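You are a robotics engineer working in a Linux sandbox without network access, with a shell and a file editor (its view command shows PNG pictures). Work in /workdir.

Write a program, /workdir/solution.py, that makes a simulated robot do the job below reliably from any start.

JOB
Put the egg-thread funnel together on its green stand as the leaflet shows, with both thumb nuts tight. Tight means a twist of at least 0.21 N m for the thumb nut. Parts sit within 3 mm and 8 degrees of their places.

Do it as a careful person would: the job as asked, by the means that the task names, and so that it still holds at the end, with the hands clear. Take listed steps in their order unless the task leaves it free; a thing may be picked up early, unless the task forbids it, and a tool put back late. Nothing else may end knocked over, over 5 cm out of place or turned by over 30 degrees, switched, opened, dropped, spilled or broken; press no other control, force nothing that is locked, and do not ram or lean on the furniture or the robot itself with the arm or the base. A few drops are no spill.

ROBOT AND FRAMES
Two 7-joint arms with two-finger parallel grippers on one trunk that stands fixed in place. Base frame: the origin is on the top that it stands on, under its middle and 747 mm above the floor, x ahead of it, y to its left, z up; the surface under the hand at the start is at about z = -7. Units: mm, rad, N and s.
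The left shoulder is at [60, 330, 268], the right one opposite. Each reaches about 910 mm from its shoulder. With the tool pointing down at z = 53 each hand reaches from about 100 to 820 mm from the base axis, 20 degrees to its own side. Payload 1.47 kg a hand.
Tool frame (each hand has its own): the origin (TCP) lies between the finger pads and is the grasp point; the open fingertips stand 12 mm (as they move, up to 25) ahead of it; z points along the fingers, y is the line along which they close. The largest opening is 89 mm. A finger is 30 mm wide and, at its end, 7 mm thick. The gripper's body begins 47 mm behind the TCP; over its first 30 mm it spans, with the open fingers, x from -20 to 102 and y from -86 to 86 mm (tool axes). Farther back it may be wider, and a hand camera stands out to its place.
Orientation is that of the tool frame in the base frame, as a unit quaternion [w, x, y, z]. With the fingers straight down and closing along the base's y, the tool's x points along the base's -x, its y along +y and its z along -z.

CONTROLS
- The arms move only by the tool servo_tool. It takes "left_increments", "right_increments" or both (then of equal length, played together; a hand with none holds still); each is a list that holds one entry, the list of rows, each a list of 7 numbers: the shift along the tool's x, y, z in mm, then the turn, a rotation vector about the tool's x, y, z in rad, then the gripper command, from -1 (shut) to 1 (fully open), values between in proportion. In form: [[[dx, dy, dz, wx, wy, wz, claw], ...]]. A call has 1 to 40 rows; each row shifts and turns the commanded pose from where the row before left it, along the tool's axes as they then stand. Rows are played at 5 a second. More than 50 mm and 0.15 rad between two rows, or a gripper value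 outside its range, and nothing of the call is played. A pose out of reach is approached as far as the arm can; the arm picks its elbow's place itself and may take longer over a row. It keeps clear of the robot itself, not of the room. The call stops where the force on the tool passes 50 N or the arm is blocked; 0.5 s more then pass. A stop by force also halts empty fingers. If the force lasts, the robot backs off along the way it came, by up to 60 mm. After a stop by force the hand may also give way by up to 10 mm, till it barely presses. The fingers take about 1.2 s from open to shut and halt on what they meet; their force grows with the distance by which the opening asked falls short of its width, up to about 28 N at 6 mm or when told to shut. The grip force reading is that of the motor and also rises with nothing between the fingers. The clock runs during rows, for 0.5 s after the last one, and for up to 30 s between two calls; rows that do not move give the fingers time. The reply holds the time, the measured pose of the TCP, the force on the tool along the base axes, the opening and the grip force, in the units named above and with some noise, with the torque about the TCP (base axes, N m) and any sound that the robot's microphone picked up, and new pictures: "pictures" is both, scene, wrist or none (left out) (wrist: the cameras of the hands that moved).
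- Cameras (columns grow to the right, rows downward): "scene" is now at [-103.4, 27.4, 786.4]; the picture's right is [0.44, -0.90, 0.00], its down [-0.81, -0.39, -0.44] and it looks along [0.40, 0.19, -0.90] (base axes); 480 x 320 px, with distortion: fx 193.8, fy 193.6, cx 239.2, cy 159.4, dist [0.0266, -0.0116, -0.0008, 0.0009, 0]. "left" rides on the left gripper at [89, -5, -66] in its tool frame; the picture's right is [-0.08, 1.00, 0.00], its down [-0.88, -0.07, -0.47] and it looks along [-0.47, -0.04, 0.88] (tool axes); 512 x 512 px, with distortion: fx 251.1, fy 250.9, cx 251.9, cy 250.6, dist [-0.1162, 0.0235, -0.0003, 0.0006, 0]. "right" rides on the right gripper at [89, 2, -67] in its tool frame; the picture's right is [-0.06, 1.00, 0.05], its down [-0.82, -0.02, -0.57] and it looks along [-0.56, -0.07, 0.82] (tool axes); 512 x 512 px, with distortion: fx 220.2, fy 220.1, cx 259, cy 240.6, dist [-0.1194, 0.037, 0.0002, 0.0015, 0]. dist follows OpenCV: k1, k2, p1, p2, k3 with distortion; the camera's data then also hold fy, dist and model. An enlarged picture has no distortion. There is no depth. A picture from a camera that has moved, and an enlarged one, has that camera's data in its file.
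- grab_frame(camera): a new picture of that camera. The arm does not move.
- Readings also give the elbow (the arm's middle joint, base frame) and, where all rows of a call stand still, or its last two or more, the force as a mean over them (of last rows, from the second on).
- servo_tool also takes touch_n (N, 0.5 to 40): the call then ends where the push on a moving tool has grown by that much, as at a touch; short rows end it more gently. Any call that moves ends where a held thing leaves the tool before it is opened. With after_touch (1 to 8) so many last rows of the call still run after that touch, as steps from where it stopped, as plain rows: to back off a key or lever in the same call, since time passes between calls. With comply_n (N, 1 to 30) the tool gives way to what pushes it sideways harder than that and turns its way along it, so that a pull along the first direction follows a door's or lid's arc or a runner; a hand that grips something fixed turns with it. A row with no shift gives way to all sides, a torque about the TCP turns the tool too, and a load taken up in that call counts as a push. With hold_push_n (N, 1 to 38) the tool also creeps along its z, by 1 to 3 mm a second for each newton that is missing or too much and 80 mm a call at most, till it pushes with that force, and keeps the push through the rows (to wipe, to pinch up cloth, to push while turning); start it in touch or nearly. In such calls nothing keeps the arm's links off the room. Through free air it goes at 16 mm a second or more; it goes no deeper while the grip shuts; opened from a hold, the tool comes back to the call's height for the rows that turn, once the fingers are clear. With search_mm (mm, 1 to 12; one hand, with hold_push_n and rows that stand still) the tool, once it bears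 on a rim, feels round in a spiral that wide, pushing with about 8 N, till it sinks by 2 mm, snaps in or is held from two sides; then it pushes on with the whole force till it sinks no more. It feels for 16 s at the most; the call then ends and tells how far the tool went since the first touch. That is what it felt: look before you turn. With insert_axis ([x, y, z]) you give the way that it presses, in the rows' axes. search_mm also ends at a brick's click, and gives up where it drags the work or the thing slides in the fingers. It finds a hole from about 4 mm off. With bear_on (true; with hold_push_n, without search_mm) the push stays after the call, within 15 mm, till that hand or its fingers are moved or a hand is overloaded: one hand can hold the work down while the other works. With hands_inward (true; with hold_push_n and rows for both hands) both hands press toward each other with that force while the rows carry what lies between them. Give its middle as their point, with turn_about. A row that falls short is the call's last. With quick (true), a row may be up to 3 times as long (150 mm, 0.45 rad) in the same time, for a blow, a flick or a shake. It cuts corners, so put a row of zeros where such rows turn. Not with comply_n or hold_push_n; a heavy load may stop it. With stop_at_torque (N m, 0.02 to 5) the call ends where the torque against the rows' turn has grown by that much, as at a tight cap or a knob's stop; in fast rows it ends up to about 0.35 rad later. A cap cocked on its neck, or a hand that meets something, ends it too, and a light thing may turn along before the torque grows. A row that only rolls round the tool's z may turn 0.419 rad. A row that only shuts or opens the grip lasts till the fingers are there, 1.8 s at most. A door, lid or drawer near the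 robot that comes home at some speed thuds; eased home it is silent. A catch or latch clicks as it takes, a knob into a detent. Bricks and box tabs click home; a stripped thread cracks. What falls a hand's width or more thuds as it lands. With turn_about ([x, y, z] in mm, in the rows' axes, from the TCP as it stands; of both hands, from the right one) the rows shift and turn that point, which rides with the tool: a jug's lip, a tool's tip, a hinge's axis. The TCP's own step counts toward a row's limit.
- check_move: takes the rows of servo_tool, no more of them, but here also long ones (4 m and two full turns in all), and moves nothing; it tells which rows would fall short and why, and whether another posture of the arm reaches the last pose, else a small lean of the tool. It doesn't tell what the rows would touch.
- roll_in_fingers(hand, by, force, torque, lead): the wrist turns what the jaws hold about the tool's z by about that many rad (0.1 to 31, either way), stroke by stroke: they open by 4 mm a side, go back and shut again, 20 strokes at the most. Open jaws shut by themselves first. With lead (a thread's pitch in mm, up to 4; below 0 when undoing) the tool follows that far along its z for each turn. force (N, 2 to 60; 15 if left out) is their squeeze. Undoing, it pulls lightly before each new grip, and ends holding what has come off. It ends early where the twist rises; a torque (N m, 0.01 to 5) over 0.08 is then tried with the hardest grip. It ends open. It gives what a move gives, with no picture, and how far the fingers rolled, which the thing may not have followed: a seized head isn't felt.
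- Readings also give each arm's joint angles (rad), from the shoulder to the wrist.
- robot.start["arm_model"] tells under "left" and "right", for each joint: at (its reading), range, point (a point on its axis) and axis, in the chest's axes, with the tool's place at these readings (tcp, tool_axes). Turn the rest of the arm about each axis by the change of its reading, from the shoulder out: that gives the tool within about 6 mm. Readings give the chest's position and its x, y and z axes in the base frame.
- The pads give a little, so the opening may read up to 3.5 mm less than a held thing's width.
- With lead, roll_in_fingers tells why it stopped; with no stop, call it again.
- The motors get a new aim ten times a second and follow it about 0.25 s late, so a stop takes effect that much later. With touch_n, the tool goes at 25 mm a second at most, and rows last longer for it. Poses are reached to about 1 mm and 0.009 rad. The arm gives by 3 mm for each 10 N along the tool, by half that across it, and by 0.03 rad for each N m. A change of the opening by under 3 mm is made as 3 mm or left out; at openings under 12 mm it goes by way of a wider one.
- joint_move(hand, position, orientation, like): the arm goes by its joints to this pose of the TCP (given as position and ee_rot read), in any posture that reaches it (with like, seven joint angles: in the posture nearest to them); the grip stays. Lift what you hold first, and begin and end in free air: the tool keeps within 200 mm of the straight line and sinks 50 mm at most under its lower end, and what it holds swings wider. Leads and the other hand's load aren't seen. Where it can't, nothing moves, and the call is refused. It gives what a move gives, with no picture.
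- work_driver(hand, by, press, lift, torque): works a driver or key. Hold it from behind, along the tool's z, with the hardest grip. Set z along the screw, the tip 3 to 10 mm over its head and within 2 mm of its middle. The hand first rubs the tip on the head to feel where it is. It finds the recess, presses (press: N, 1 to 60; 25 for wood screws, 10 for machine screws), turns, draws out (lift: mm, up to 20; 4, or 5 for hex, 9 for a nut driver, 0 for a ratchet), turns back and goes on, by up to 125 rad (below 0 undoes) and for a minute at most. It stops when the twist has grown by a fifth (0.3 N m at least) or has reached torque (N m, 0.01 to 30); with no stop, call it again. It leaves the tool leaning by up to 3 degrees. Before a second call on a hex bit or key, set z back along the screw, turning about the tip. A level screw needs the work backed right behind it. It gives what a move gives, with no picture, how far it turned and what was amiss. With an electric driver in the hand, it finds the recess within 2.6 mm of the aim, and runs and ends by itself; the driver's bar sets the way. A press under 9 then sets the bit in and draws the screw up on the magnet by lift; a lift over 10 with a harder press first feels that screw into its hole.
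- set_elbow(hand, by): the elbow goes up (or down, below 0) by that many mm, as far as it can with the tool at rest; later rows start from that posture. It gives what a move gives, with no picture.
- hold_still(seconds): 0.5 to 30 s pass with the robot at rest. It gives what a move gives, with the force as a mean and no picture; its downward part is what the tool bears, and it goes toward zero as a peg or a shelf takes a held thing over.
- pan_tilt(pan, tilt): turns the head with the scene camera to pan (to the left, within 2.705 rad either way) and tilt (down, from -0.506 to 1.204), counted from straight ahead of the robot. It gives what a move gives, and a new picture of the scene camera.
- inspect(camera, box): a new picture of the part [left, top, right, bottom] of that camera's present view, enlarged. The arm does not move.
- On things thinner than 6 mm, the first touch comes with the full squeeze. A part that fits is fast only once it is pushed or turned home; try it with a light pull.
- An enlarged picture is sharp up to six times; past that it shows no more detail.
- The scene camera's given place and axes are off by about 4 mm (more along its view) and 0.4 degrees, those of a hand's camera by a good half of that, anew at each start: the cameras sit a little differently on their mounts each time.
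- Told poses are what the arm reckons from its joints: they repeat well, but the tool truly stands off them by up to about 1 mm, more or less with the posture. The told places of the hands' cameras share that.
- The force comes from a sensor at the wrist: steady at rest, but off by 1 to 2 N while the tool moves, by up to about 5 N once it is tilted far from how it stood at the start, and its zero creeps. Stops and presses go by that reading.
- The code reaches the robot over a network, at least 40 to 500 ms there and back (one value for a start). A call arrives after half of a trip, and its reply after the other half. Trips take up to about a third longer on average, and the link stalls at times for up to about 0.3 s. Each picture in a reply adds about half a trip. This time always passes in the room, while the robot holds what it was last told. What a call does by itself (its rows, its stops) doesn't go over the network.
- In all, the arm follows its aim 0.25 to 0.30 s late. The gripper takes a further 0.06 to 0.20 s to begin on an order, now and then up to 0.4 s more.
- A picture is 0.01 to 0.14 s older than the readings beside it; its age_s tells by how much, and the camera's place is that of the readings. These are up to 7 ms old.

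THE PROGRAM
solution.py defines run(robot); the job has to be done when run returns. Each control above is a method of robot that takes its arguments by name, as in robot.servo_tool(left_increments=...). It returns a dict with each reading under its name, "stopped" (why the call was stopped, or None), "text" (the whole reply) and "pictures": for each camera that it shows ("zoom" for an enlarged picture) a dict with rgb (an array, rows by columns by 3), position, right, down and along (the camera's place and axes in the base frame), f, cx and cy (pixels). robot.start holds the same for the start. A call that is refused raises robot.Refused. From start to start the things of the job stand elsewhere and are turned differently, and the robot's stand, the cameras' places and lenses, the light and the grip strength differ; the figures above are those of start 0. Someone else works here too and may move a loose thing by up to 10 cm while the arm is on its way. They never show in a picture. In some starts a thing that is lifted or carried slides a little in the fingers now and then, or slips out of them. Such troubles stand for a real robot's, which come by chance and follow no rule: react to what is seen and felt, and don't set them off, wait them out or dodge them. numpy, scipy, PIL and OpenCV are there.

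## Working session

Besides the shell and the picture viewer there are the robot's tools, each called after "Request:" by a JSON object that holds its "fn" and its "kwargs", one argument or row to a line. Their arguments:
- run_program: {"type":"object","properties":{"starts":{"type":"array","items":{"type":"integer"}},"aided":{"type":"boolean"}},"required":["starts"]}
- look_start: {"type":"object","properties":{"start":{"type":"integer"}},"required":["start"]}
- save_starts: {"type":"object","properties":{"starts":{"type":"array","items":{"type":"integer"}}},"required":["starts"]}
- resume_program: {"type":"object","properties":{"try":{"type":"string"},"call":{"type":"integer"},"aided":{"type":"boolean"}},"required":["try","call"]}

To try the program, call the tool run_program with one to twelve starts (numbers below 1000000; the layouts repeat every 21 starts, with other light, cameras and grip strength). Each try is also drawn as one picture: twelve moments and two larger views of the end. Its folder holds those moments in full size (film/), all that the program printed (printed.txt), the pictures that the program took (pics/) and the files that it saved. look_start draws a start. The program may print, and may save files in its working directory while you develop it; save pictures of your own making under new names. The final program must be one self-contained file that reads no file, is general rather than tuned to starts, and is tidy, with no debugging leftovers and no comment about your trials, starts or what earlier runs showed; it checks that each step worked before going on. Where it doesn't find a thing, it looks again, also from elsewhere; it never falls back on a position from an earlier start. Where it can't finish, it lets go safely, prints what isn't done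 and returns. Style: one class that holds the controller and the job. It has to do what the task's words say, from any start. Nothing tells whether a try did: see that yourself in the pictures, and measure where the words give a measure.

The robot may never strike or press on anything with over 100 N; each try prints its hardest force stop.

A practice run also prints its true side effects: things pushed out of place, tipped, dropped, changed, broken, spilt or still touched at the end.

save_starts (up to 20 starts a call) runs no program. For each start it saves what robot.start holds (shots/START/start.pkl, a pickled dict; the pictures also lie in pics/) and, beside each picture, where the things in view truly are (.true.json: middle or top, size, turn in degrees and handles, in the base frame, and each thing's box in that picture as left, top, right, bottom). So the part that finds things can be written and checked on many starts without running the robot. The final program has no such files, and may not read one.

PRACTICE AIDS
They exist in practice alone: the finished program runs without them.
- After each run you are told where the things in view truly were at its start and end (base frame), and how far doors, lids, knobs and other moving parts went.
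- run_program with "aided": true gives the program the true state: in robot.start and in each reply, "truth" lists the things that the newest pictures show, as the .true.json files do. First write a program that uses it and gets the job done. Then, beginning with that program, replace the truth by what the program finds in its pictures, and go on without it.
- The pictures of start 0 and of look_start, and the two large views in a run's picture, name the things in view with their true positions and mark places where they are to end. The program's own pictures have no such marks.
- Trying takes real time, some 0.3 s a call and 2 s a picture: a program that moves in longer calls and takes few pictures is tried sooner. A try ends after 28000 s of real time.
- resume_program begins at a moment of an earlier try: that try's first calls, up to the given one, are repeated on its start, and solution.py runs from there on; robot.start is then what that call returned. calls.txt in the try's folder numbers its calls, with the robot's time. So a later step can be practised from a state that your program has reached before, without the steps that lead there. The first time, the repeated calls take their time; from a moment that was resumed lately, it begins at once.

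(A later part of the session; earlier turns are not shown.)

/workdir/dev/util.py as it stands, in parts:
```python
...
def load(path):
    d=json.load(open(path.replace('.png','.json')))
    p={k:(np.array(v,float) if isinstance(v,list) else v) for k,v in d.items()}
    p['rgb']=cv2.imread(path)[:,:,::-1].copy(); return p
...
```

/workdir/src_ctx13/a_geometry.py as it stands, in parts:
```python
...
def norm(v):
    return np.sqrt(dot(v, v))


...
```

```bash
cd /workdir && sed -n 1440,1890p solution.py
```

```text
        drop, symmetry = (4, 8) if is_round(kind) else (11, 2)
        rests = kind.rests[:1] if step else kind.rests[:3] + on_ground(kind, TIPS if kind.falls else ())
        for tried, (rest, spot) in enumerate(product(rests, self.free_spots(thing))):
            rolls = turn(z=np.linspace(0, 2 * np.pi, symmetry if rest[2, 2] < 0.9 else 1, False))
            poses = spot @ turn(z=np.linspace(0, 2 * np.pi, 8, False)) @ rest
            rims = carried(poses, as_balls(kind))
            poses = poses[(clearance(rims, solids[1:]) > 20) & self.over_table(rims[..., :3]).all(1)]
            moves = filter(None, (self.placing(thing, hand, hold, pose @ rolls, 0, drop) for pose in poses))
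            for move in sorted(moves, key=lambda move: move.cost)[:4]:
                thing.pose = levelled(kind, move.pose)
                grasp = self.direct_grasp(thing, step, 2) if step else move
                thing.pose = held_at
                if grasp and (best is None or move.cost + grasp.cost < best.cost):
                    best = move._replace(cost=move.cost + grasp.cost)
            if best and (best.cost < 9 or tried >= 4):
                break
        return best

    def plan_grasp(self, thing, step):
        """A way to pick a part up, for its seat if that is easy enough and else for laying it down anew, or None."""
        grasp = self.direct_grasp(thing, step)
        if grasp is None or grasp.cost > 10:
            others = sorted(islice(self.grasps(thing), 8), key=lambda move: move.cost)
            for purpose, other in product((step,) if grasp else (step, None), others):
                worth_it = grasp is None or other.cost < grasp.cost - 7
                if worth_it and self.laying_down(thing, other.hand, other.hold, purpose):
                    return other
        return grasp

    def prods(self, thing, opening, count=4000):
        """Those of so many random tool poses in which a fingertip would cut into a thing but nothing else."""
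        yaw, pitch, roll = (self.random.uniform(*span, count) for span in ((0, 2 * np.pi), (-0.3, 1.3), (-0.6, 0.6)))
        tools = turn(z=yaw) @ turn(x=np.pi + roll) @ turn(y=pitch)
        corners = placed(tools, np.array(grid((-15, 15), (-opening / 2 - 4, opening / 2 + 4), fingertip(opening))).T)
        spots = self.random.normal(self.random.choice(placed(thing.pose, skin(thing.kind.shape, 12)), count), 5)
        spots[:, 2] = lowest(thing) + 2 + self.random.exponential(3, count)
        tools = shift(*(spots - corners[np.arange(count), corners[..., 2].argmin(1)]).T) @ tools
        tools = tools[clearance(carried(tools, finger_balls(opening)), [(thing.kind.shape, thing.pose)], 0.0) < -3]
        return tools[clearance(carried(tools, hand_balls(opening)), self.solids(thing) + self.columns(), 2.0) > 1]

    def pushes(self, thing, opening):
        """Merit, tool pose and level shift of pushes on a thing. Good ones hit it squarely and lead to much room."""
        near, own = self.solids(thing) + self.columns(), [(thing.kind.shape, thing.pose)]
        balls, fingers = hand_balls(opening), finger_balls(opening)
        prods = np.concatenate([self.prods(thing, opening)[:200] for _ in range(15)])
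        prods = prods[np.argsort(clearance(carried(prods, fingers), own, 0.0)), None]
        aheads = turn(z=self.random.uniform(0, 1) + np.linspace(0, 2 * np.pi, 40, False))[:, :3, 0]
        aheads = aheads[self.over_table(middle(thing) + 130 * aheads)]
        tracks = shift(*(aheads.T[..., None] * np.arange(0, 250, 7)))
        rooms = clearance(carried(tracks @ shift(z=3) @ thing.pose, as_balls(thing.kind)), near[1:])
        prospects = np.max(rooms + 6 * np.minimum.accumulate(rooms, 1) - np.arange(tracks.shape[1]), 1)
        for i in np.argsort(-prospects)[:22]:
            tools = (inverse(tracks[i, 1:4]) @ prods).reshape(-1, 4, 4)
            tools = tools[clearance(carried(tools, fingers), own, 3.0) > 1.5]
            for tool in tools[clearance(carried(tools, balls), near, 2.0) > 1][:20]:
                steps = np.cumprod(clearance(carried(tracks[i, :11] @ tool, balls), near, 2.0) > 1).sum()
                if steps > 4:
                    cut = clearance(carried(tracks[i, :steps] @ tool, fingers), own, 0.0).min()
                    yield prospects[i] + steps - 5 * max(cut, -8), tool, tracks[i, steps - 1]

    def plan_push(self, thing, opening):
        """A way to reach in beside a thing that has no room for a grip, and the shift that pushes it out."""
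        for _, tool, push in sorted(self.pushes(thing, opening), key=lambda choice: -choice[0]):
            way = -HOVER * tool[:3, 2]
            path = shift(*np.outer(way, np.linspace(0, 1, 10))) @ tool
            if clearance(carried(path, hand_balls(opening)), self.solids() + self.columns()).min() > 1:
                for hand in HANDS:
                    found = self.stance(hand, np.array([push @ tool, *path[::3]]), self.solids(thing))
                    if found and found[1] < 8:
                        return Move(hand, inverse(thing.pose) @ tool, thing.pose, opening, way, *found), push
        raise RuntimeError(f"no grip for the {thing.kind.name}")

    # Measuring at close range

    def can_slide(self, hand, goal):
        """Whether a straight way to the goal is clear for the arm, the hand and its load."""
        arm, way = self.arms[hand], [self.joints(hand)]
        for pose in shift(*np.outer((arm.aim - goal)[:3, 3], np.linspace(0.75, 0, 4))) @ goal:
            way.append(nearest(arm.chain, pose, way[-1]))
            if way[-1] is None or np.abs(way[-1] - way[-2]).max() > 0.5:
                return False
        solids = self.solids()
        gaps = self.gaps(hand, np.array(way[1:]), self.tool_balls(hand), solids, self.body(other_hand(hand)))
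        return gaps.min() > 5 and clearance(carried(goal[None], self.tool_balls(hand)), self.columns())[0] > 5

    def side_views(self, hand, aside, thing=None):
        """Views from both sides of where the hand is, of one thing if that is given."""
        centre, views = self.arms[hand].aim, []
        across = unit(centre[:3, 1] * (1, 1, 0))
        for side in (aside, -aside):
            for goal in shift(*side * across[:2], np.array([0, 40])) @ centre:
                if self.can_slide(hand, goal):
                    self.slide(hand, goal, 25)
                    views.append(self.look(hand, thing))
                    self.slide(hand, centre, 25)
                    break
        return views or [self.look(hand, thing)]

    def lose(self, thing, trouble):
        """Notes that a thing has to be looked for."""
        self.things = [other for other in self.things if other is not thing]
        self.lost.append(thing)
        raise RuntimeError(f"the {thing.kind.name} {trouble}")

    def on_stud(self, thing):
        return thing.kind is NUT and thing.pose[2, 2] > 0.95 and thing.pose[2, 3] - self.table[2, 3] > 100

    def sight(self, hand, thing):
        """Measures where a loose thing lies, if it shows. Tells whether that is about where it was thought to be."""
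        kind, centre, before = thing.kind, shift(*middle(thing)), thing.pose
        steady = before[2, 2] > 0.999 or (before[2, 2] < 0.5 and kind is SPOUT)
        slack = LEVEL if self.on_stud(thing) else RESTING if steady else TIPPING
        x, y, yaw = grid((0, -1, 1), (0, -1, 1), (0, -0.25, 0.25) if before[2, 2] < 0.5 else 0)
        starts = shift(x * kind.grain, y * kind.grain) @ centre @ turn(z=yaw) @ inverse(centre) @ before
        scene = [self.look(hand, thing)], self.screens(thing)
        seen = best_fit(kind, starts, *scene, slack)
        if kind is NUT and not self.on_stud(thing):
            tumbled = best_fit(kind, tumbles(seen, self.table[2, 3]), *scene, TIPPING, enough=1)
            seen = tumbled if tumbled.support > 0.55 and evidence(tumbled) > 1.4 * evidence(seen) else seen
        if seen.shown >= 12:
            if seen.support < 0.38:
                self.lose(thing, "isn't where it was")
            thing.pose = seen.pose
        return displacement(thing, before) < 7

    def check_hold(self, hand):
        """Makes sure that the load is still between the fingers. A soft one shows only in the grip's force."""
        arm = self.arms[hand]
        thing, grip = arm.load, grip_from(arm.load.kind, -arm.grip[2, :3])
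        thing.pose = self.tool(hand) @ arm.grip
        fitting = (grip.squeezed or grip.width) - 3.5 < self.opening(hand) < grip.width + 4
        if not fitting or self.readings[hand + "_finger_force"] < 1:
            arm.load = None
            self.set_opening(hand, grip.width + 8)
            self.lose(thing, "isn't in the fingers")

    def sight_load(self, hand):
        """Measures how the load sits in the fingers, where it may have slid. A nut shows that only roughly."""
        self.check_hold(hand)
        arm, view = self.arms[hand], self.look(hand, self.arms[hand].load)
        kind, tool, view.loads = as_held(arm.load.kind, self.opening(hand)), self.tool(hand), []
        x, z, pitch = grid((0, -0.8, 0.8), (0, 0.8, 1.6), (0, -0.2, 0.2))
        pivot = tool @ shift(z=fingertip(self.opening(hand)) - 5)
        starts = pivot @ shift(x * kind.grain, 0, z * kind.grain) @ turn(y=pitch) @ inverse(pivot) @ tool @ arm.grip
        seen = best_fit(kind, starts, [view], [], HELD, tool[:3, :3], 0.7 if arm.load.kind is PAN else 0.55)
        if seen.support < 0.5:
            arm.chances = 0
            raise RuntimeError(f"the {kind.name} doesn't show well in the fingers")
        change = inverse(arm.load.pose) @ seen.pose
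        slid = norm(change[:3, 3]) > 3.5 or norm(turn_vector(change)) > 0.07
        trust = 0.35 if arm.load.kind is NUT and not slid else 1
        arm.grip = arm.grip @ shift(*trust * change[:3, 3]) @ turn(*trust * turn_vector(change))
        if slid:
            raise RuntimeError(f"the {kind.name} has slid in the fingers")

    def sight_host(self, host, views):
        """Measures where a part of the assembly is, and with it the whole. Tells whether it was there."""
        seen = make_thing(host.kind, host.pose)
        fit([seen], views, self.screens(host), STANDING, (3, 1.5, 0.8, 0.4))
        there = seen.support > 0.27
        if there:
            self.move_assembly(host, seen.pose)
        return there

    def is_home(self, thing, step):
        """Whether a part is where a step puts it. It can't be too deep, so more is forgiven that way."""
        pose = inverse(self.of_kind(step.host)[0].pose @ step.seat) @ thing.pose
        error = middle(make_thing(thing.kind, pose - FLAT))
        aligned = pose[2, 2] > 0.99 and (is_round(thing.kind) or abs(pose[0, 0]) > 0.999)
        return aligned and norm(error[:2]) < 3.3 and -7 < error[2] < 3.3

    def check_seat(self, hand, thing, step):
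        """Makes sure that a part sits in its place, if need be by a second look from both sides."""
        host, results = self.of_kind(step.host)[0], []
        on_host = inverse(host.pose) @ thing.pose
        self.sight_host(host, [self.look(hand)])
        thing.pose = host.pose @ on_host
        for again in (False, True):
            views = self.side_views(hand, 40, thing) if again else [self.look(hand, thing)]
            seen = best_fit(thing.kind, shift(z=np.array([0, 4, 8])) @ thing.pose, views, self.screens(thing), SEATED)
            results += [seen] if seen.support > 0.45 else []
            if results and self.is_home(results[-1], step):
                thing.seated = True
                return
        if not results:
            self.lose(thing, "isn't on its seat")
        thing.pose = results[-1].pose
        raise RuntimeError(f"the {thing.kind.name} doesn't sit right")

    # Handling

    def go_to(self, move):
        """Makes room for an arm's work and takes the arm to where that begins."""
        self.attempt = move.hand, move.pose @ move.hold
        self.park(other_hand(move.hand), self.park_gaps(move.hand, move.joints))
        self.travel(move.hand, move.joints[-1])

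    def reach_in(self, hand, tool, thing):
        """Takes a hand gently toward a thing."""
        if not self.slide(hand, tool, 4, touch_n=4) and norm((self.tool(hand) - tool)[:3, 3]) > 2.5:
            raise RuntimeError(f"the fingers met something at the {thing.kind.name}")

    def let_go(self, hand, opening):
        arm = self.arms[hand]
        if arm.load:
            arm.load.pose, arm.load = self.tool(hand) @ arm.grip, None
        self.set_opening(hand, opening)

    def withdraw(self, hand):
        """Takes a hand back out of where it has reached in. If something holds it back, it lets go of that."""
        arm = self.arms[hand]
        way_out, arm.way_out = arm.way_out, None
        if way_out is not None and not self.slide(hand, way_out, 5, touch_n=12):
            self.let_go(hand, self.opening(hand) + 8)
            arm.way_out = way_out
            raise RuntimeError(f"the {hand} hand was held back")

    def pick(self, thing, grasp):
        """Picks a thing up after a look from afar and one from close by, unless it has moved."""
        hand, arm = grasp.hand, self.arms[grasp.hand]
        self.set_opening(hand, grasp.opening)
        self.go_to(grasp)
        arm.way_out = arm.aim
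        if not self.sight(hand, thing):
            return
        self.reach_in(hand, shift(*0.3 * grasp.way) @ thing.pose @ grasp.hold, thing)
        self.sight(hand, thing)
        tool = thing.pose @ grasp.hold
        self.slide(hand, shift(*0.25 * grasp.way) @ tool)
        self.reach_in(hand, tool, thing)
        grip = inverse(self.tool(hand)) @ thing.pose
        grip[1, 3] = inverse(grasp.hold)[1, 3]
        if self.on_stud(thing):
            self.unscrew(hand)
        self.set_opening(hand, thing.kind.grip.squeezed)
        arm.load, arm.grip, arm.chances, arm.way_out = thing, grip, 4, shift(*grasp.way) @ arm.aim
        self.check_hold(hand)
        self.withdraw(hand)
        self.check_hold(hand)
        if not is_round(thing.kind):
            self.sight_load(hand)

    def push(self, thing, move, push):
        """Pushes a thing along gently with the fingertips, unless it has moved. It then has to be looked for."""
        hand, arm = move.hand, self.arms[move.hand]
        self.set_opening(hand, move.opening)
        self.go_to(move)
        arm.way_out = arm.aim
        if self.sight(hand, thing):
            tool = thing.pose @ move.hold
            self.reach_in(hand, tool, thing)
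            self.slide(hand, push @ arm.aim, 2, touch_n=4)
            self.slide(hand, shift(z=1.5) @ tool, 8, touch_n=4)
            self.lose(thing, "was pushed out to make room for a grip")

    def lay_down(self, hand, step=None):
        """Lays the load on the table, if possible so that a new grip serves the step."""
        arm = self.arms[hand]
        thing, hold = arm.load, inverse(arm.grip)
        move = self.laying_down(thing, hand, hold, step) or self.laying_down(thing, hand, hold)
        if not move:
            arm.chances = 1
            raise RuntimeError(f"no place to lay the {thing.kind.name} down")
        self.go_to(move)
        self.check_hold(hand)
        arm.way_out = shift(z=40) @ arm.aim
        if self.slide(hand, shift(z=12) @ move.pose @ hold, touch_n=5):
            self.slide(hand, shift(z=-2) @ move.pose @ hold, 2, touch_n=2)
        self.let_go(hand, move.opening)
        if thing.kind.falls and move.pose[2, 2] < 0.9:
            arm.way_out = arm.aim @ shift(z=-50)
            self.lose(thing, "was tipped back toward its foot")
        self.settle(thing)
        self.withdraw(hand)

    def comes_off(self, hand):
        """Whether the nut in the fingers follows a light pull."""
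        return self.slide(hand, shift(z=6) @ self.arms[hand].aim, 1, touch_n=7)

    def start_thread(self, hand):
        """Gives the nut in the fingers a first stroke. If it has taken the thread, centres the open hand round it."""
        self.check_hold(hand)
        arm, start = self.arms[hand], self.arms[hand].aim
        turned = start @ arm.grip @ turn(z=-self.stroke(hand, self.joints(hand)))
        self.slide(hand, shift(z=-1) @ turned @ inverse(arm.grip), slack=8, stop_at_torque=SNUG)
        if self.comes_off(hand):
            raise RuntimeError("the thumb nut didn't take the thread")
        centre = (self.tool(hand) @ arm.grip)[:3, 3] + (fingertip(NUT.grip.width) + 7) * UP
        self.let_go(hand, NUT.grip.width + 10)
        self.slide(hand, shift(*centre) @ turn(z=np.arctan2(start[1, 0], start[0, 0])) @ turn(x=np.pi))

    def strokes(self, hand, way):
        """Grips a nut anew for each tool pose that it gives: the end of a stroke down (1) or up (-1) the thread.

        The hand keeps to where the stud draws it.
        """
        start, stroke = self.arms[hand].aim.copy(), self.stroke(hand, self.joints(hand), way)
        lead = THREAD_PITCH * stroke / (2 * np.pi)
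        for travel in np.arange(lead, THREAD + 5, lead):
            self.set_opening(hand, 0)
            if self.opening(hand) < NUT.grip.width - 4:
                return
            advance, gripped = shift(z=-way * min(travel, THREAD)), self.tool(hand)
            yield advance @ start @ turn(z=way * stroke)
            start[:2, 3] = (gripped + self.tool(hand))[:2, 3] / 2
            self.set_opening(hand, NUT.grip.width + 10)
            self.slide(hand, advance @ start)

    def tighten(self, hand):
        """Turns a snug nut on in small steps till it is firm or has long slipped in the fingers. Returns the twist."""
        torques = [0.0]
        while len(torques) < 21 and sum(torques[-3:]) / 3 < FIRM:
            self.slide(hand, self.arms[hand].aim @ turn(z=0.04))
            torques.append(self.readings[hand + "_wrist_torque"][2])
        return np.convolve(torques, np.ones(3) / 3).max()

    def screw_on(self, hand):
        """Turns the nut in the fingers down its stud. Tells whether it got tight, and not too soon."""
        self.start_thread(hand)
        top, snug = self.tool(hand)[2, 3], False
        for goal in self.strokes(hand, 1):
            if snug and self.tighten(hand) > TIGHT:
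                return top - goal[2, 3] > THREAD / 2
            snug = not self.slide(hand, goal, slack=8, stop_at_torque=SNUG)
        return False

    def unscrew(self, hand):
        """Turns a nut up its stud till it follows a light pull."""
        for goal in self.strokes(hand, -1):
            self.slide(hand, goal, slack=8)
            if self.comes_off(hand):
                return

    def lower(self, move, step, seat):
        """Lowers the load to its seat, and tries a little to each side where it catches on the way."""
        hand, hold, height = move.hand, inverse(self.arms[move.hand].grip), step.entry
        for x, y, yaw in FEELING:
            tool = seat @ shift(x, y) @ turn(z=yaw) @ hold
            if self.slide(hand, shift(z=height + 6) @ tool, 5, touch_n=6):
                self.slide(hand, shift(z=move.way[2] or -1.5) @ tool, 2.5, touch_n=3)
            height = (self.tool(hand) - tool)[2, 3]
            if height < step.drop + 1:
                return
        raise RuntimeError(f"the {step.kind.name} stopped {height:.0f} mm above its seat")

    def seat(self, move, step):
        """Brings the load over its seat, measures both, lowers it and checks how it sits."""
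        hand, arm = move.hand, self.arms[move.hand]
        thing, host = arm.load, self.of_kind(step.host)[0]
        on_host = inverse(host.pose) @ move.pose
        self.go_to(move)
        if not self.sight_host(host, self.side_views(hand, 30 if is_round(thing.kind) else 70)):
            self.sight_load(hand)
            self.check_stand()
            self.go_to(move)
        self.sight_load(hand)
        seat = host.pose @ on_host
        arm.way_out = shift(z=step.entry + CLEAR) @ seat @ inverse(arm.grip)
        self.lower(move, step, seat)
        fast = step.kind is not NUT or self.screw_on(hand)
        self.let_go(hand, move.opening)
        thing.pose, arm.way_out = seat if fast else thing.pose, shift(z=60) @ arm.aim
        self.withdraw(hand)
        if not fast:
            raise RuntimeError(f"the {thing.kind.name} didn't get tight")
        self.check_seat(hand, thing, step)

    # The job

    def recover(self):
        """Gets the hands out of where they were and finds again what has been lost."""
        for hand, arm in self.arms.items():
            if arm.load:
                self.check_hold(hand)
            self.withdraw(hand)
        while self.lost:
            self.find_again(self.lost[-1].kind, self.lost[-1].pose)
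            self.lost.pop()

    def do_step(self, step):
        """Takes a step further from whatever state it is in. Tells whether it is done."""
        self.recover()
        for hand, arm in self.arms.items():
            if arm.load:
                move = arm.chances and self.seating(arm.load, hand, inverse(arm.grip), step)
                if move:
                    arm.chances -= 1
                    self.seat(move, step)
                    return True
                self.lay_down(hand, step)
        if self.missing(step.host) or all(thing.seated for thing in self.of_kind(step.kind)):
            self.find_again(step.host if self.missing(step.host) else step.kind)
            return False
        loose = [thing for thing in self.of_kind(step.kind) if not thing.seated]
        for thing in loose:
            if step.kind is not NUT and self.is_home(thing, step):
                thing.seated = True
                return True
        seat = self.of_kind(step.host)[0].pose @ step.seat
        thing = min(loose, key=lambda thing: (norm((thing.pose - seat)[:3, 3]) > 40, thing.tries))
        thing.tries += 1
        grasp = self.plan_grasp(thing, step)
        if grasp:
            self.pick(thing, grasp)
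        elif thing.tries > 1:
            self.push(thing, *self.plan_push(thing, 70 * (thing.tries % 2)))
        return False

    def persist(self, work, *arguments, rounds):
        """Repeats a piece of work till it tells that it is done, or for too long. Tells whether it was done."""
        deadline = self.readings["clock"] + PATIENCE
        for _ in range(rounds):
            self.attempt = None
            try:
                if self.readings["clock"] < deadline and work(*arguments):
                    return True
            except (RuntimeError, self.robot.Refused) as trouble:
                print(f"Trying again: {trouble}.")
                self.failures += [] if self.attempt is None else [self.attempt]
        return False

    def leave(self, hand):
        """Puts down what a hand may still hold and takes it clear of the work."""
        self.withdraw(hand)
        if self.arms[hand].load:
            self.lay_down(hand)
        self.park(hand)
        return True

    def assemble(self):
        """Does the leaflet's steps in their order, and says what is left if one of them fails."""
        steps = list(STEPS)
        if self.persist(self.take_stock, rounds=3):
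            while steps and self.persist(self.do_step, steps[0], rounds=40):
                steps.pop(0)
            for hand in sorted(HANDS, key=lambda hand: self.tool(hand)[2, 3]):
                self.persist(self.leave, hand, rounds=3)
        print("Not done: " + ", ".join(step.kind.name for step in steps) if steps else "The funnel is together.")


def run(robot):
    FunnelAssembler(robot).assemble()
```

View /workdir/runs/079_start396/film.png

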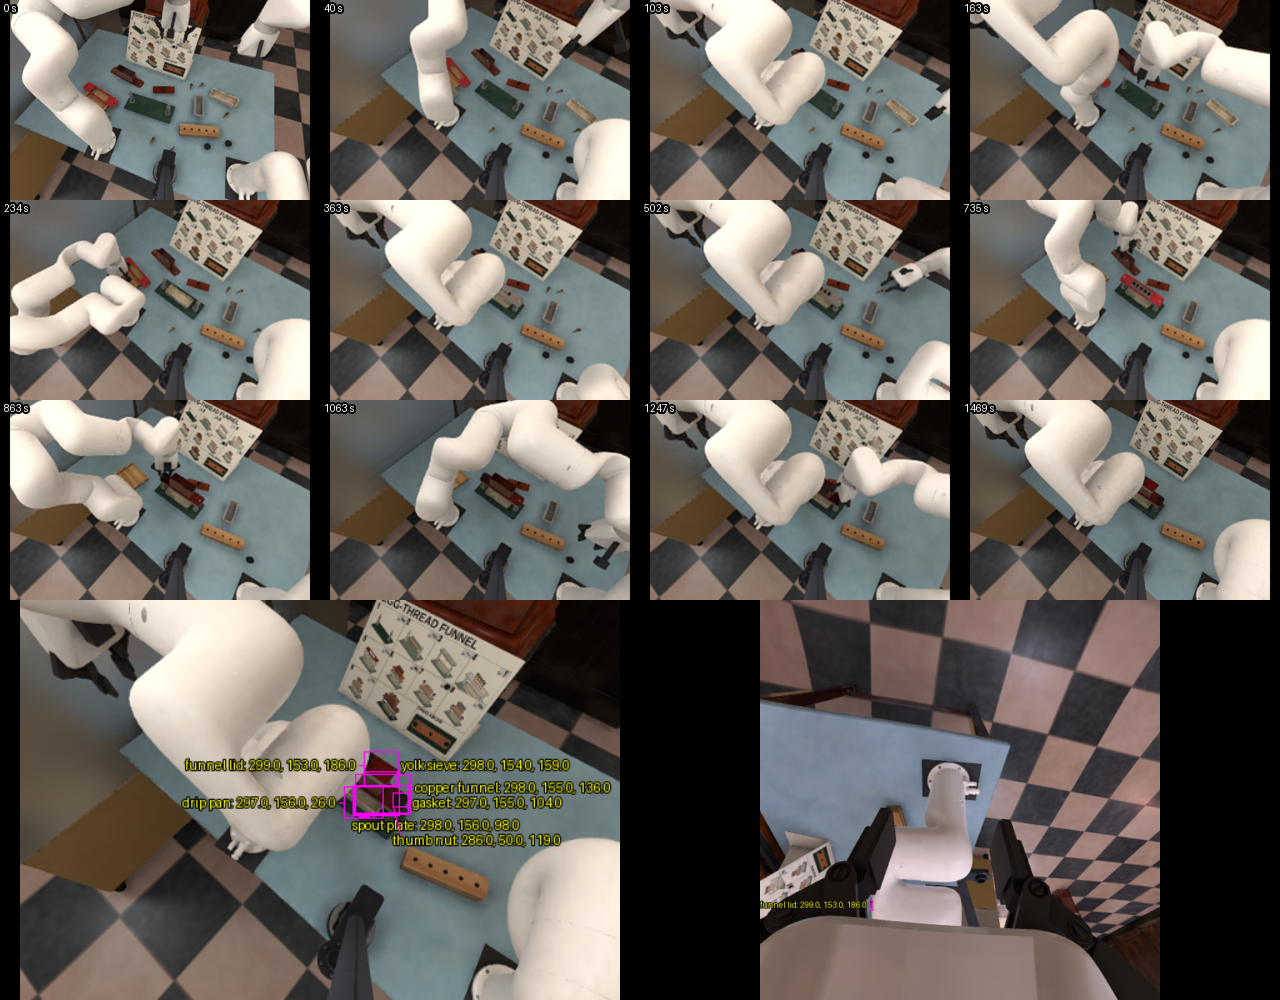

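```bash
cd /workdir && head -5 runs/079_start396/calls.txt; grep -n -i "refus" runs/079_start*/calls.txt | cut -c1-330 | head -40; ls runs/079_start396/pics | tail -5; ls runs/079_start396/film; cat runs/079_start396/printed.txt | tail -3
```

```text
1 0.9 s servo_tool
2 2.9 s servo_tool
3 4.0 s servo_tool
4 5.8 s servo_tool
5 7.7 s pan_tilt
775_left.png
781_left.json
781_left.png
782_zoom.json
782_zoom.png
00_0s.png
01_40s.png
02_103s.png
03_163s.png
04_234s.png
05_363s.png
06_502s.png
07_735s.png
08_863s.png
09_1063s.png
10_1247s.png
11_1469s.png
Trying again: the left arm refuses its way.
Trying again: the sieve isn't where it was.
The funnel is together.
```

```bash
cd /workdir && cat dev/dbg.py; ls runs | tail -60 | tr '\n' ' '; ls dev; df -h . | tail -1
```

```text
def run(robot):
    import pickle,time,traceback,copy,sys
    np.set_printoptions(precision=1,suppress=True,linewidth=200)
    RES=globals().get('RESUME')
    if RES:
        robot.start.update({k:v for k,v in RES['start'].items() if k not in robot.start or k=='pictures'})
    job=FunnelAssembler(robot); truth={}; log=open('log.txt','w'); n=[RES['n'] if RES else 0]; shots=[0]; fits=[]; allviews=[]
    NAME={'funnel':'copper funnel','spout':'brass spout','sieve':'yolk sieve','lid':'funnel lid','stand':'funnel stand'}
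    def say(*a): print(n[0],*a,file=log,flush=True)
    call=job.call; hops=[]
    def spy(control,**a):
        before=job.joints(a['hand']) if 'hand' in a else None
        try: r=call(control,**a)
        except robot.Refused as e: say('  REFUSED',control,str(e)[:150]); raise
        n[0]+=1
        if r.get('truth') is not None and r.get('pictures'): truth['now']=r['truth']
        if r.get('stopped') and 'changed by as much' not in r['stopped']: say('  STOP',control,r['stopped'][:200])
        if control=='joint_move': hops.append((n[0],a['hand'],before,a['like'],job.joints(a['hand'])))
        if control=='roll_in_fingers': say('  roll [',a['by'],r.get('fingers rolled'),r.get('strokes'),']',job.tool(a['hand'])[:3,3],job.joints(a['hand']),'w',job.opening(a['hand']),r[a['hand']+'_wrist_torque'])
        for line in (r.get('text') or '').split('\n'):
            if 'out of reach' in line: say('  SHORT',line[:250])
            if 'sound' in line or 'heard' in line or 'microphone' in line: say('  SOUND',line[:150])
        return r
    job.call=spy
    def err(th):
        tr=[t for t in truth.get('now',[]) if t['name']==NAME.get(th.kind.name,th.kind.name)]
        if not tr: return ''
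        t=min(tr,key=lambda t:norm(middle(th)-t['centre']))
        return 'err %s tilt %.1f/%s'%(middle(th)-t['centre'],np.degrees(np.arccos(min(th.pose[2,2],1))),t['tilt'])
    view=job.view
    def spy_view(camera,picture):
        v=view(camera,picture); v.file=shots[0]; shots[0]+=1; v.truth=truth.get('now'); v.n=n[0]
        allviews.append(dict({k:x for k,x in vars(v).items() if k not in('tone','hue','free','loads')},loads=[(plain_shape(sh),P) for sh,P in v.loads])); return v
    job.view=spy_view
    def plain_shape(sh): return [tuple(b) for b in sh]
    def state():
        idx=lambda t:next(i for i,o in enumerate(job.things) if o is t)
        return dict(things=[(t.kind.name,t.pose.copy(),t.seated,t.tries) for t in job.things],lost=[(t.kind.name,t.pose.copy()) for t in job.lost],failures=list(job.failures),table=job.table.copy(),readings={k:v for k,v in job.readings.items() if k not in('pictures','truth','text')},
          arms={h:dict(aim=a.aim,claw=a.claw,grip=a.grip,chances=a.chances,load=idx(a.load) if a.load else None,mount=a.mount,mount_error=a.mount_error,way_out=a.way_out) for h,a in job.arms.items()},truth=truth.get('now'))
    states={}
    plain=globals()['fit']; plain_best=globals()['best_fit']
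    def note(who,before,th,views,scene,slack,rest,spreads=None):
        fits.append(dict(n=n[0],who=who,name=th.kind.name,shape=plain_shape(th.kind.shape),before=before,after=th.pose.copy(),support=th.support,scene=[(plain_shape(sh),P) for sh,P in scene],slack=slack,spreads=spreads,rest=rest,
            views=[dict({k:x for k,x in vars(v).items() if k not in('tone','hue','free','loads')},loads=[(plain_shape(sh),P) for sh,P in v.loads]) for v in views]))
        if who!='candidates': say('  fit',who,th.kind.name,'sup %.2f'%th.support,'moved',middle(th)-middle(make_thing(th.kind,before)),np.degrees(turn_vector(th.pose@inverse(before))),err(th))
    def spy_fit(things,views,scene,slack,spreads,*a,**k):
        before=things[0].pose.copy(); r=plain(things,views,scene,slack,spreads,*a,**k); who=sys._getframe(1).f_code.co_name
        if job.surveyed and len(things)==1 and who!='best_fit': note(who,before,things[0],views,scene,slack,a,spreads)
        return r
    def spy_best(kind,poses,views,scene,slack,*a,**k):
        th=plain_best(kind,poses,views,scene,slack,*a,**k); note(sys._getframe(1).f_code.co_name,poses[0],th,views,scene,slack,a); return th
    globals()['fit']=spy_fit; globals()['best_fit']=spy_best
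    def wrap(name,info):
        f=getattr(job,name)
        def g(*a,**k):
            say(name,info(*a),'t %.0f'%job.readings['clock']); states[(n[0],name)]=state()
            try: return f(*a,**k)
            except RuntimeError as e:
                if name in('do_step','take_stock','leave'): say('  ERROR',e); states[(n[0],'error')]=state()
                raise
        setattr(job,name,g)
    pit=lambda T:'p%.0f'%np.degrees(np.arcsin(np.clip(T[2,0],-1,1)))
    wrap('pick',lambda t,g:'%s %s %s %s c%.1f w%.0f'%(t.kind.name,middle(t),g.hand,pit(t.pose@g.hold),g.cost,g.opening))
    wrap('push',lambda t,m,p:'%s %s %s %s w%.0f by %s'%(t.kind.name,middle(t),m.hand,(t.pose@m.hold)[:3,2],m.opening,p[:3,3]))
    wrap('seat',lambda m,s:'%s %s ^%.0f'%(s.kind.name,pit(m.pose@m.hold),m.way[2]))
    wrap('lay_down',lambda h,s=None:h)
    wrap('feel_table',lambda:job.table[2,3])
    wrap('take_stock',lambda:'')
    wrap('leave',lambda h:h)
    wrap('find_again',lambda k,p=None:k.name)
    wrap('check_stand',lambda:'')
    ch=job.check_hold
    def spy_hold(h):
        if job.arms[h].load.kind is GASKET: say('  hold w %.1f f %.1f'%(job.opening(h),job.readings[h+'_finger_force']))
        ch(h)
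    job.check_hold=spy_hold
    ad=job.adopt
    def spy_adopt(c,k):
        r=ad(c,k)
        if job.surveyed: say('  adopt',[('%.2f'%a,middle(t).round().tolist(),any(t is x for x in r)) for a,t in sorted(c,key=lambda p:-p[0])[:4]],[err(t) for t in r])
        return r
    job.adopt=spy_adopt
    fa=job.find_again; misses=[0]
    def spy_find(*a):
        k=len(job.things); fa(*a); misses[0]+=len(job.things)==k
        if misses[0]>=2: raise KeyError('dev stop: not found twice')
    job.find_again=spy_find
    sl=job.slide
    strokes=[0]
    def spy_slide(h,goal,step=20.0,**k):
        r=sl(h,goal,step,**k)
        if 'stop_at_torque' in k:
            strokes[0]+=1
            if not r or strokes[0]%4==1: say('  roll [',strokes[0],r,job.tool(h)[:3,3],job.joints(h),job.readings[h+'_ft_force'],job.readings[h+'_wrist_torque'])
            if not r: strokes[0]=0
        if sys._getframe(1).f_code.co_name=='tighten': say('  tighten',job.readings[h+'_wrist_torque'])
        if sys._getframe(1).f_code.co_name in('start_thread','comes_off'): say('  thread',job.tool(h)[:3,3],job.readings[h+'_ft_force'])
        if k.get('touch_n')==3: say('  lower left %.1f'%(job.tool(h)-goal)[2,3],r,job.readings[h+'_ft_force'],job.readings[h+'_wrist_torque'])
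        return r
    job.slide=spy_slide
    wrap('calibrate',lambda *a:'%.1f %d things'%(job.table[2,3],len(job.things)))
    wrap('do_step',lambda s:s.kind.name)
    wrap('let_go',lambda h,o:'w %.1f f %.1f z %.1f'%(job.opening(h),job.readings[h+'_finger_force'],job.tool(h)[2,3]-job.table[2,3]))
    if RES:
        K={k.name:k for k in INVENTORY}; S=RES['state']; job.table=S['table']; job.surveyed=True; job.choose_parks(); job.failures=S['failures']
        for name,P,seated,tries in S['things']:
            t=make_thing(K[name],P); t.seated=seated; t.tries=min(tries,1); job.things.append(t)
        job.lost=[make_thing(K[name],P) for name,P in S['lost']]
        for h,a in S['arms'].items():
            vars(job.arms[h]).update(dict(chances=4),**a); job.arms[h].load=None if a['load'] is None else job.things[a['load']]
        job.take_stock=lambda:True
        del STEPS[:sum(t.seated for t in job.things)]
        if RES.get('steps'): del STEPS[RES['steps']:]
    try:
        if RES and RES.get('code'): exec(RES['code'],dict(globals(),job=job,say=say,robot=robot,truth=truth))
        else: job.assemble()
    except Exception: print(traceback.format_exc()[-1500:]); say(traceback.format_exc())
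    start={k:v for k,v in robot.start.items() if k in('arm_model','chest position')}
    start['pictures']={h:{k:(v if k!='rgb' else v.shape) for k,v in robot.start['pictures'][h].items()} for h in HANDS}
    pickle.dump(dict(views=allviews,hops=hops,states=states,fits=fits,start=start),open('dbg.pkl','wb'))
    print('calls',n[0],'clock',job.readings['clock'])
060_start353 061_start353 062_start353 063_start339 064_start353 065_start357 065_start358 065_start359 065_start360 065_start361 065_start362 065_start363 065_start364 065_start365 065_start366 065_start367 065_start368 066_start367 067_start366 068_start366 069_start369 069_start370 069_start371 069_start372 069_start373 069_start374 069_start375 069_start376 070_start374 071_start377 071_start378 071_start379 071_start380 071_start381 071_start382 071_start383 071_start384 071_start385 071_start386 072_start381 072_start382 072_start386 073_start386 074_start386 075_start386 076_start386 077_start386 078_start386 079_start387 079_start388 079_start389 079_start390 079_start391 079_start392 079_start393 079_start394 079_start395 079_start396 079_start397 079_start398 base.py
dbg.py
dims.py
dims2.py
e1.py
e2.py
e3.py
e4.py
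e5.py
e6.py
e7.py
e8.py
e9.py
errs.py
fake.py
kin.py
layouts.py
lib.py
meas.py
mkres.py
mktoss.sh
pairs.py
replay.py
showfit.py
stats.py
t1.py
t10.py
t11.py
t12.py
t13.py
t14.py
t15.py
t16.py
t17.py
t18.py
t19.py
t2.py
t20.py
t21.py
t22.py
t23.py
t24.py
t25.py
t26.py
t27.py
t28.py
t29.py
t3.py
t30.py
t31.py
t32.py
t33.py
t4.py
t5.py
t6.py
t7.py
t8.py
t9.py
t_ev.py
t_host.py
t_nut.py
t_stud.py
t_ud.py
t_ud2.py
t_ud3.py
tl.sh
top.py
toss.py
util.py
vis.py
worlds
x_centre.py
x_drop.py
x_head.py
x_probe.py
x_screw.py
x_start.py
x_tight.py
x_tight2.py
x_tilt.py
x_tumble.py
/dev/vda        252G  7.4G   74G  10% /
```

```bash
cd /workdir && export OMP_NUM_THREADS=1 OPENBLAS_NUM_THREADS=1 && tail -42 runs/069_start371/log.txt | cut -c1-200; grep -h REFUSED runs/06[59]_*/log.txt | cut -d' ' -f2- | cut -c1-170 | sed 's/[0-9]\+/N/g' | sort | uniq -c | sort -rn | head
```

```text
570   tighten [0.16, 0.19, 0.29]
571   tighten [0.01, 0.08, 0.25]
572   tighten [0.01, -0.05, 0.28]
573   tighten [-0.05, -0.06, 0.36]
574   tighten [0.01, -0.08, 0.37]
575   tighten [-0.01, -0.07, 0.45]
575 let_go w 28.7 f 27.9 z 143.0 t 1045
578   fit sight_host stand sup 0.72 moved [-0.2  0.1 -0.1] [0.  0.  0.1] err [-1.  -0.5  0.4] tilt 0.0/0
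579   fit check_seat thumb nut sup 0.62 moved [1.  0.1 0.6] [ 0.  -0.5  0. ] err [-0.4 -0.5  1. ] tilt 0.5/0
579 do_step sieve t 1050
579 pick sieve [ 166.7 -187.    15.2] left p0 c2.7 w66 t 1050
584   fit sight sieve sup 0.80 moved [0.7 0.  0.2] [0. 0. 0.] err [-0.6  0.1  0.4] tilt 0.0/0
586   fit sight sieve sup 0.76 moved [0.4 0.1 0.1] [ 0.   0.  -0.1] err [-0.2  0.2  0.5] tilt 0.0/0
591   fit sight_load sieve sup 0.72 moved [ 0.1 -0.1  0.2] [ 0.2  0.  -0. ] err [-0.1  1.   0.8] tilt 0.2/0
591 do_step sieve t 1071
591 seat sieve p0 ^0 t 1071
596   fit sight_host funnel sup 0.69 moved [ 0.8  1.  -0.1] [ 0.  -0.   0.2] err [-0.2  0.4  0.3] tilt 0.0/0
597   fit sight_load sieve sup 0.71 moved [-0.4  0.3 -6. ] [ 0.2  0.2 -0.1] err [-0.8  0.2  1.1] tilt 0.3/0
597   ERROR the sieve has slid in the fingers
597 do_step sieve t 1078
597 seat sieve p1 ^0 t 1078
603   fit sight_host funnel sup 0.60 moved [ 0.5 -0.9 -0.2] [ 0.  -0.   0.2] err [ 0.2 -0.5  0.2] tilt 0.0/0
604   fit sight_load sieve sup 0.78 moved [-0.4 -0.1 -0.4] [ 0.1 -0.   0.1] err [-0.1  0.2  0.3] tilt 0.1/0
606   lower left 1.8 False [0.2, 0.1, 0.6] [-0.03, 0.01, 0.04]
606 let_go w 50.2 f 27.2 z 195.3 t 1092
609   fit sight_host funnel sup 0.53 moved [-0.2  0.2  0.1] [0. 0. 0.] err [ 0.1 -0.3  0.3] tilt 0.0/0
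610   fit check_seat sieve sup 0.86 moved [ 0.5 -0.1  0.1] [0.2 0.3 0.3] err [-0.4 -0.4  0.4] tilt 0.4/0
610 do_step lid t 1096
610 pick lid [418.  152.4  13.1] left p0 c0.9 w36 t 1096
616   fit sight lid sup 0.60 moved [ 1.2 -0.1 -0.3] [0.  0.  0.1] err [ 0.1  0.3 -0.2] tilt 0.0/0
618   fit sight lid sup 0.56 moved [ 1.8  0.  -0.1] [ 0.   0.  -0.1] err [ 1.9  0.3 -0.3] tilt 0.0/0
623   fit sight_load lid sup 0.76 moved [-1.7  0.2  0.1] [ 0.1  0.4 -0. ] err [ 0.6  0.3 -0.2] tilt 0.4/0
623 do_step lid t 1118
623 seat lid p-0 ^0 t 1118
632   fit sight_host sieve sup 0.76 moved [-0.1 -0.1  0.1] [ 0.  -0.   0.2] err [-1.  -0.4  0.4] tilt 0.0/0
633   fit sight_load lid sup 0.83 moved [0.2 0.1 0.7] [-0.2  0.2  0.2] err [-0.3  0.   0.3] tilt 0.2/0
635   lower left 1.7 False [-0.1, 0.5, 1.3] [-0.08, -0.08, 0.05]
635 let_go w 20.1 f 28.2 z 210.3 t 1134
638   fit sight_host sieve sup 0.86 moved [0.1 0.  0. ] [ 0.  -0.   0.1] err [-0.9 -0.4  0.4] tilt 0.0/0
639   fit check_seat lid sup 0.72 moved [ 0.1 -0.2 -0.3] [-0.2 -0.5  0. ] err [-0.9 -0.6  0.1] tilt 0.5/0
639 leave left t 1139
641 leave right t 1143
     45   REFUSED joint_move it found no way there; nothing moved
```

```bash
cd /workdir && export OMP_NUM_THREADS=1 OPENBLAS_NUM_THREADS=1 && cat > dev/endoff.py <<'E'
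import pickle,glob,sys,numpy as np
np.set_printoptions(precision=1,suppress=True,linewidth=200)
for f in sorted(sum([glob.glob('runs/%s_*/dbg.pkl'%r) for r in sys.argv[1:]],[])):
    d=pickle.load(open(f,'rb')); last={}
    for k,s in sorted(d['states'].items()):
        for t in s.get('truth') or []: last[t['name']]=t
    if 'funnel stand' not in last or 'funnel lid' not in last: continue
    st=last['funnel stand']; a=np.radians(st.get('turn',st.get('yaw',0))); R=np.array([[np.cos(a),np.sin(a)],[-np.sin(a),np.cos(a)]])
    o=[R@(np.array(last[n]['centre'][:2])-st['centre'][:2]) for n in('drip pan','spout plate','gasket','copper funnel','yolk sieve','funnel lid')]
    if np.linalg.norm(o[-1])<10: print(f[5:17],*o,'| %.1f %.1f %.1f'%tuple(np.linalg.norm(o[i]) for i in (0,4,5)))
print(st)
E
python dev/endoff.py '04*' '05*' '06*'
```

```text
040_start11/ [0.1 1. ] [-0.9  1.1] [0. 0.] [ 1.  -0.1] [ 1.  -0.1] [ 1.  -0.1] | 1.0 1.0 1.0
041_start10/ [-0.2 -1. ] [0.2 1. ] [-0.2 -1. ] [-0.2 -1. ] [-0.2 -1. ] [-0.2 -1. ] | 1.0 1.0 1.0
041_start12/ [0.1 1. ] [0.1 1. ] [0.1 1. ] [-0.9  1.1] [0.2 2. ] [1.3 2.9] | 1.0 2.0 3.2
041_start18/ [-1.  -0.1] [-0.1  1. ] [0. 0.] [0. 0.] [-1.  -0.1] [0. 0.] | 1.0 1.0 0.0
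041_start2/d [ 0.1 -1. ] [1.  0.1] [0. 0.] [0. 0.] [-0.1  1. ] [1.  0.1] | 1.0 1.0 1.0
041_start4/d [-0.1  1. ] [1.  0.1] [1.  0.1] [-0.1  1. ] [-0.1  1. ] [0.8 2.1] | 1.0 1.0 2.2
044_start215 [-0.1 -1. ] [0.1 1. ] [0.1 1. ] [-1.   0.1] [-1.   0.1] [-1.   0.1] | 1.0 1.0 1.0
044_start216 [0. 0.] [-0.1  1. ] [0. 0.] [ 1.1 -0.9] [1.  0.1] [ 0.1 -1. ] | 0.0 1.0 1.0
044_start218 [-1.  -0.2] [0. 0.] [0. 0.] [0. 0.] [-0.2  1. ] [-1.  -0.2] | 1.0 1.0 1.0
044_start219 [ 0.1 -1. ] [1.  0.1] [ 1.1 -0.9] [0. 0.] [0. 0.] [0. 0.] | 1.0 0.0 0.0
044_start224 [0. 0.] [0.3 1. ] [0. 0.] [ 1.  -0.3] [ 1.  -0.3] [ 1.  -0.3] | 0.0 1.0 1.0
044_start225 [-1.  -0.1] [-1.  -0.1] [0. 0.] [-1.  -0.1] [-1.1  0.9] [-1.2  1.9] | 1.0 1.4 2.2
050_start315 [-0.1 -1. ] [-1.   0.1] [0. 0.] [0. 0.] [0. 0.] [ 1.  -0.1] | 1.0 0.0 1.0
050_start316 [0.9 1.1] [-0.1  1. ] [-0.1  1. ] [0.9 1.1] [-0.1  1. ] [-1.1  0.9] | 1.4 1.0 1.4
050_start317 [0. 0.] [1.  0.1] [ 0.1 -1. ] [0. 0.] [-0.1  1. ] [0.8 2.1] | 0.0 1.0 2.2
050_start322 [1.1 0.9] [0.1 1. ] [0. 0.] [0.1 1. ] [ 1.  -0.1] [0. 0.] | 1.4 1.0 0.0
050_start323 [ 1.2 -0.8] [1.  0.2] [0. 0.] [0. 0.] [0. 0.] [-1.  -0.2] | 1.4 0.0 1.0
050_start324 [ 0.1 -1. ] [0.9 1.1] [1.  0.1] [0. 0.] [1.  0.1] [0. 0.] | 1.0 1.0 0.0
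050_start326 [ 0.9 -1.1] [ 1.  -0.1] [ 0.9 -1.1] [ 0.9 -1.1] [ 1.  -0.1] [ 1.  -0.1] | 1.4 1.0 1.0
059_start348 [-1.   0.1] [0. 0.] [0. 0.] [0. 0.] [-1.   0.1] [0.1 1. ] | 1.0 1.0 1.0
059_start349 [ 0.1 -1. ] [0. 0.] [0. 0.] [-0.9 -1.1] [-0.9 -1.1] [-2.  -0.2] | 1.0 1.4 2.0
059_start350 [-0.3 -1. ] [0. 0.] [0. 0.] [ 1.  -0.3] [ 1.  -0.3] [1.3 0.6] | 1.0 1.0 1.4
059_start351 [-1.9 -1.2] [0. 0.] [ 0.1 -1. ] [0. 0.] [0. 0.] [-0.1  1. ] | 2.2 0.0 1.0
059_start352 [ 0.2 -1. ] [ 1.2 -0.7] [ 1.2 -0.7] [ 0.2 -1. ] [ 0.2 -1. ] [ 0.2 -1. ] | 1.0 1.0 1.0
059_start354 [0. 0.] [-0.1  1. ] [0. 0.] [-1.  -0.1] [-2.  -0.2] [-1.1  0.9] | 0.0 2.0 1.4
059_start355 [0. 0.] [0. 0.] [ 1. -0.] [0. 0.] [0. 1.] [0. 1.] | 0.0 1.0 1.0
065_start357 [-1.1 -0.9] [-1.   0.1] [0. 0.] [0. 0.] [-0.1 -1. ] [0. 0.] | 1.4 1.0 0.0
065_start358 [1.  0.1] [-1.1  0.9] [ 0.1 -1. ] [0. 0.] [0. 0.] [-1.  -0.1] | 1.0 0.0 1.0
065_start359 [ 1.1 -0.9] [0. 0.] [ 0.1 -1. ] [1.  0.1] [0. 0.] [0.9 1.1] | 1.4 0.0 1.4
065_start360 [ 0.2 -1. ] [ 0.2 -1. ] [ 1.2 -0.7] [ 0.2 -1. ] [ 0.4 -1.9] [-0.5 -2.2] | 1.0 2.0 2.2
065_start361 [ 1.1 -0.9] [0. 0.] [0. 0.] [0. 0.] [-1.  -0.1] [-1.1  0.9] | 1.4 1.0 1.4
065_start362 [0.1 1. ] [0.1 1. ] [ 1.  -0.1] [0.1 1. ] [ 1.  -0.1] [0. 0.] | 1.0 1.0 0.0
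065_start363 [-0.1  1. ] [0.9 1.1] [-0.1  1. ] [-0.1  1. ] [0. 0.] [-1.  -0.1] | 1.0 0.0 1.0
065_start364 [-1.1 -0.9] [0. 0.] [-1.1 -0.9] [-1.1 -0.9] [-1.1 -0.9] [-0.1 -2. ] | 1.4 1.4 2.0
065_start365 [0.8 1.2] [1.  0.2] [ 0.2 -1. ] [0. 0.] [-1.  -0.2] [-1.  -0.2] | 1.4 1.0 1.0
065_start366 [-0.9 -1.1] [1.  0.1] [0. 0.] [1.  0.1] [1.  0.1] [1.9 1.1] | 1.4 1.0 2.2
065_start367 [-1.   0.2] [1.2 0.8] [1.2 0.8] [-1.   0.2] [-1.   0.2] [-0.8  1.2] | 1.0 1.0 1.4
065_start368 [0.1 1. ] [0.1 1. ] [0. 0.] [-1.   0.1] [-0.9  1.1] [-0.9  1.1] | 1.0 1.4 1.4
069_start369 [0. 0.] [0. 0.] [-0.1 -1. ] [0. 0.] [0.1 1. ] [1.1 0.9] | 0.0 1.0 1.4
069_start370 [0. 0.] [-1.1  0.9] [0. 0.] [-1.  -0.1] [-0.9 -1.1] [-2.  -0.2] | 0.0 1.4 2.0
069_start371 [ 1.  -0.3] [-1.   0.3] [ 1.  -0.3] [0. 0.] [0.3 1. ] [0.3 1. ] | 1.0 1.0 1.0
069_start372 [ 0.1 -1. ] [0. 0.] [ 0.1 -1. ] [0. 0.] [-0.1  1. ] [-0.1  1. ] | 1.0 1.0 1.0
069_start373 [ 1.2 -0.7] [ 0.2 -1. ] [1.  0.2] [ 1.2 -0.7] [ 1.2 -0.7] [ 1.2 -0.7] | 1.4 1.4 1.4
069_start375 [0. 0.] [1.  0.1] [ 0.1 -1. ] [1.  0.1] [2.  0.2] [2.9 1.3] | 0.0 2.0 3.2
069_start376 [ 1. -1.] [1. 1.] [0. 0.] [ 1. -1.] [ 1. -0.] [ 2. -0.] | 1.4 1.0 2.0
{'name': 'funnel stand', 'centre': [268.0, 207.0, 52.0], 'size': [270.0, 110.0, 118.0], 'yaw': -90.0, 'tilt': 0, 'foot_top_z': [-7.0, 111.0]}
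```

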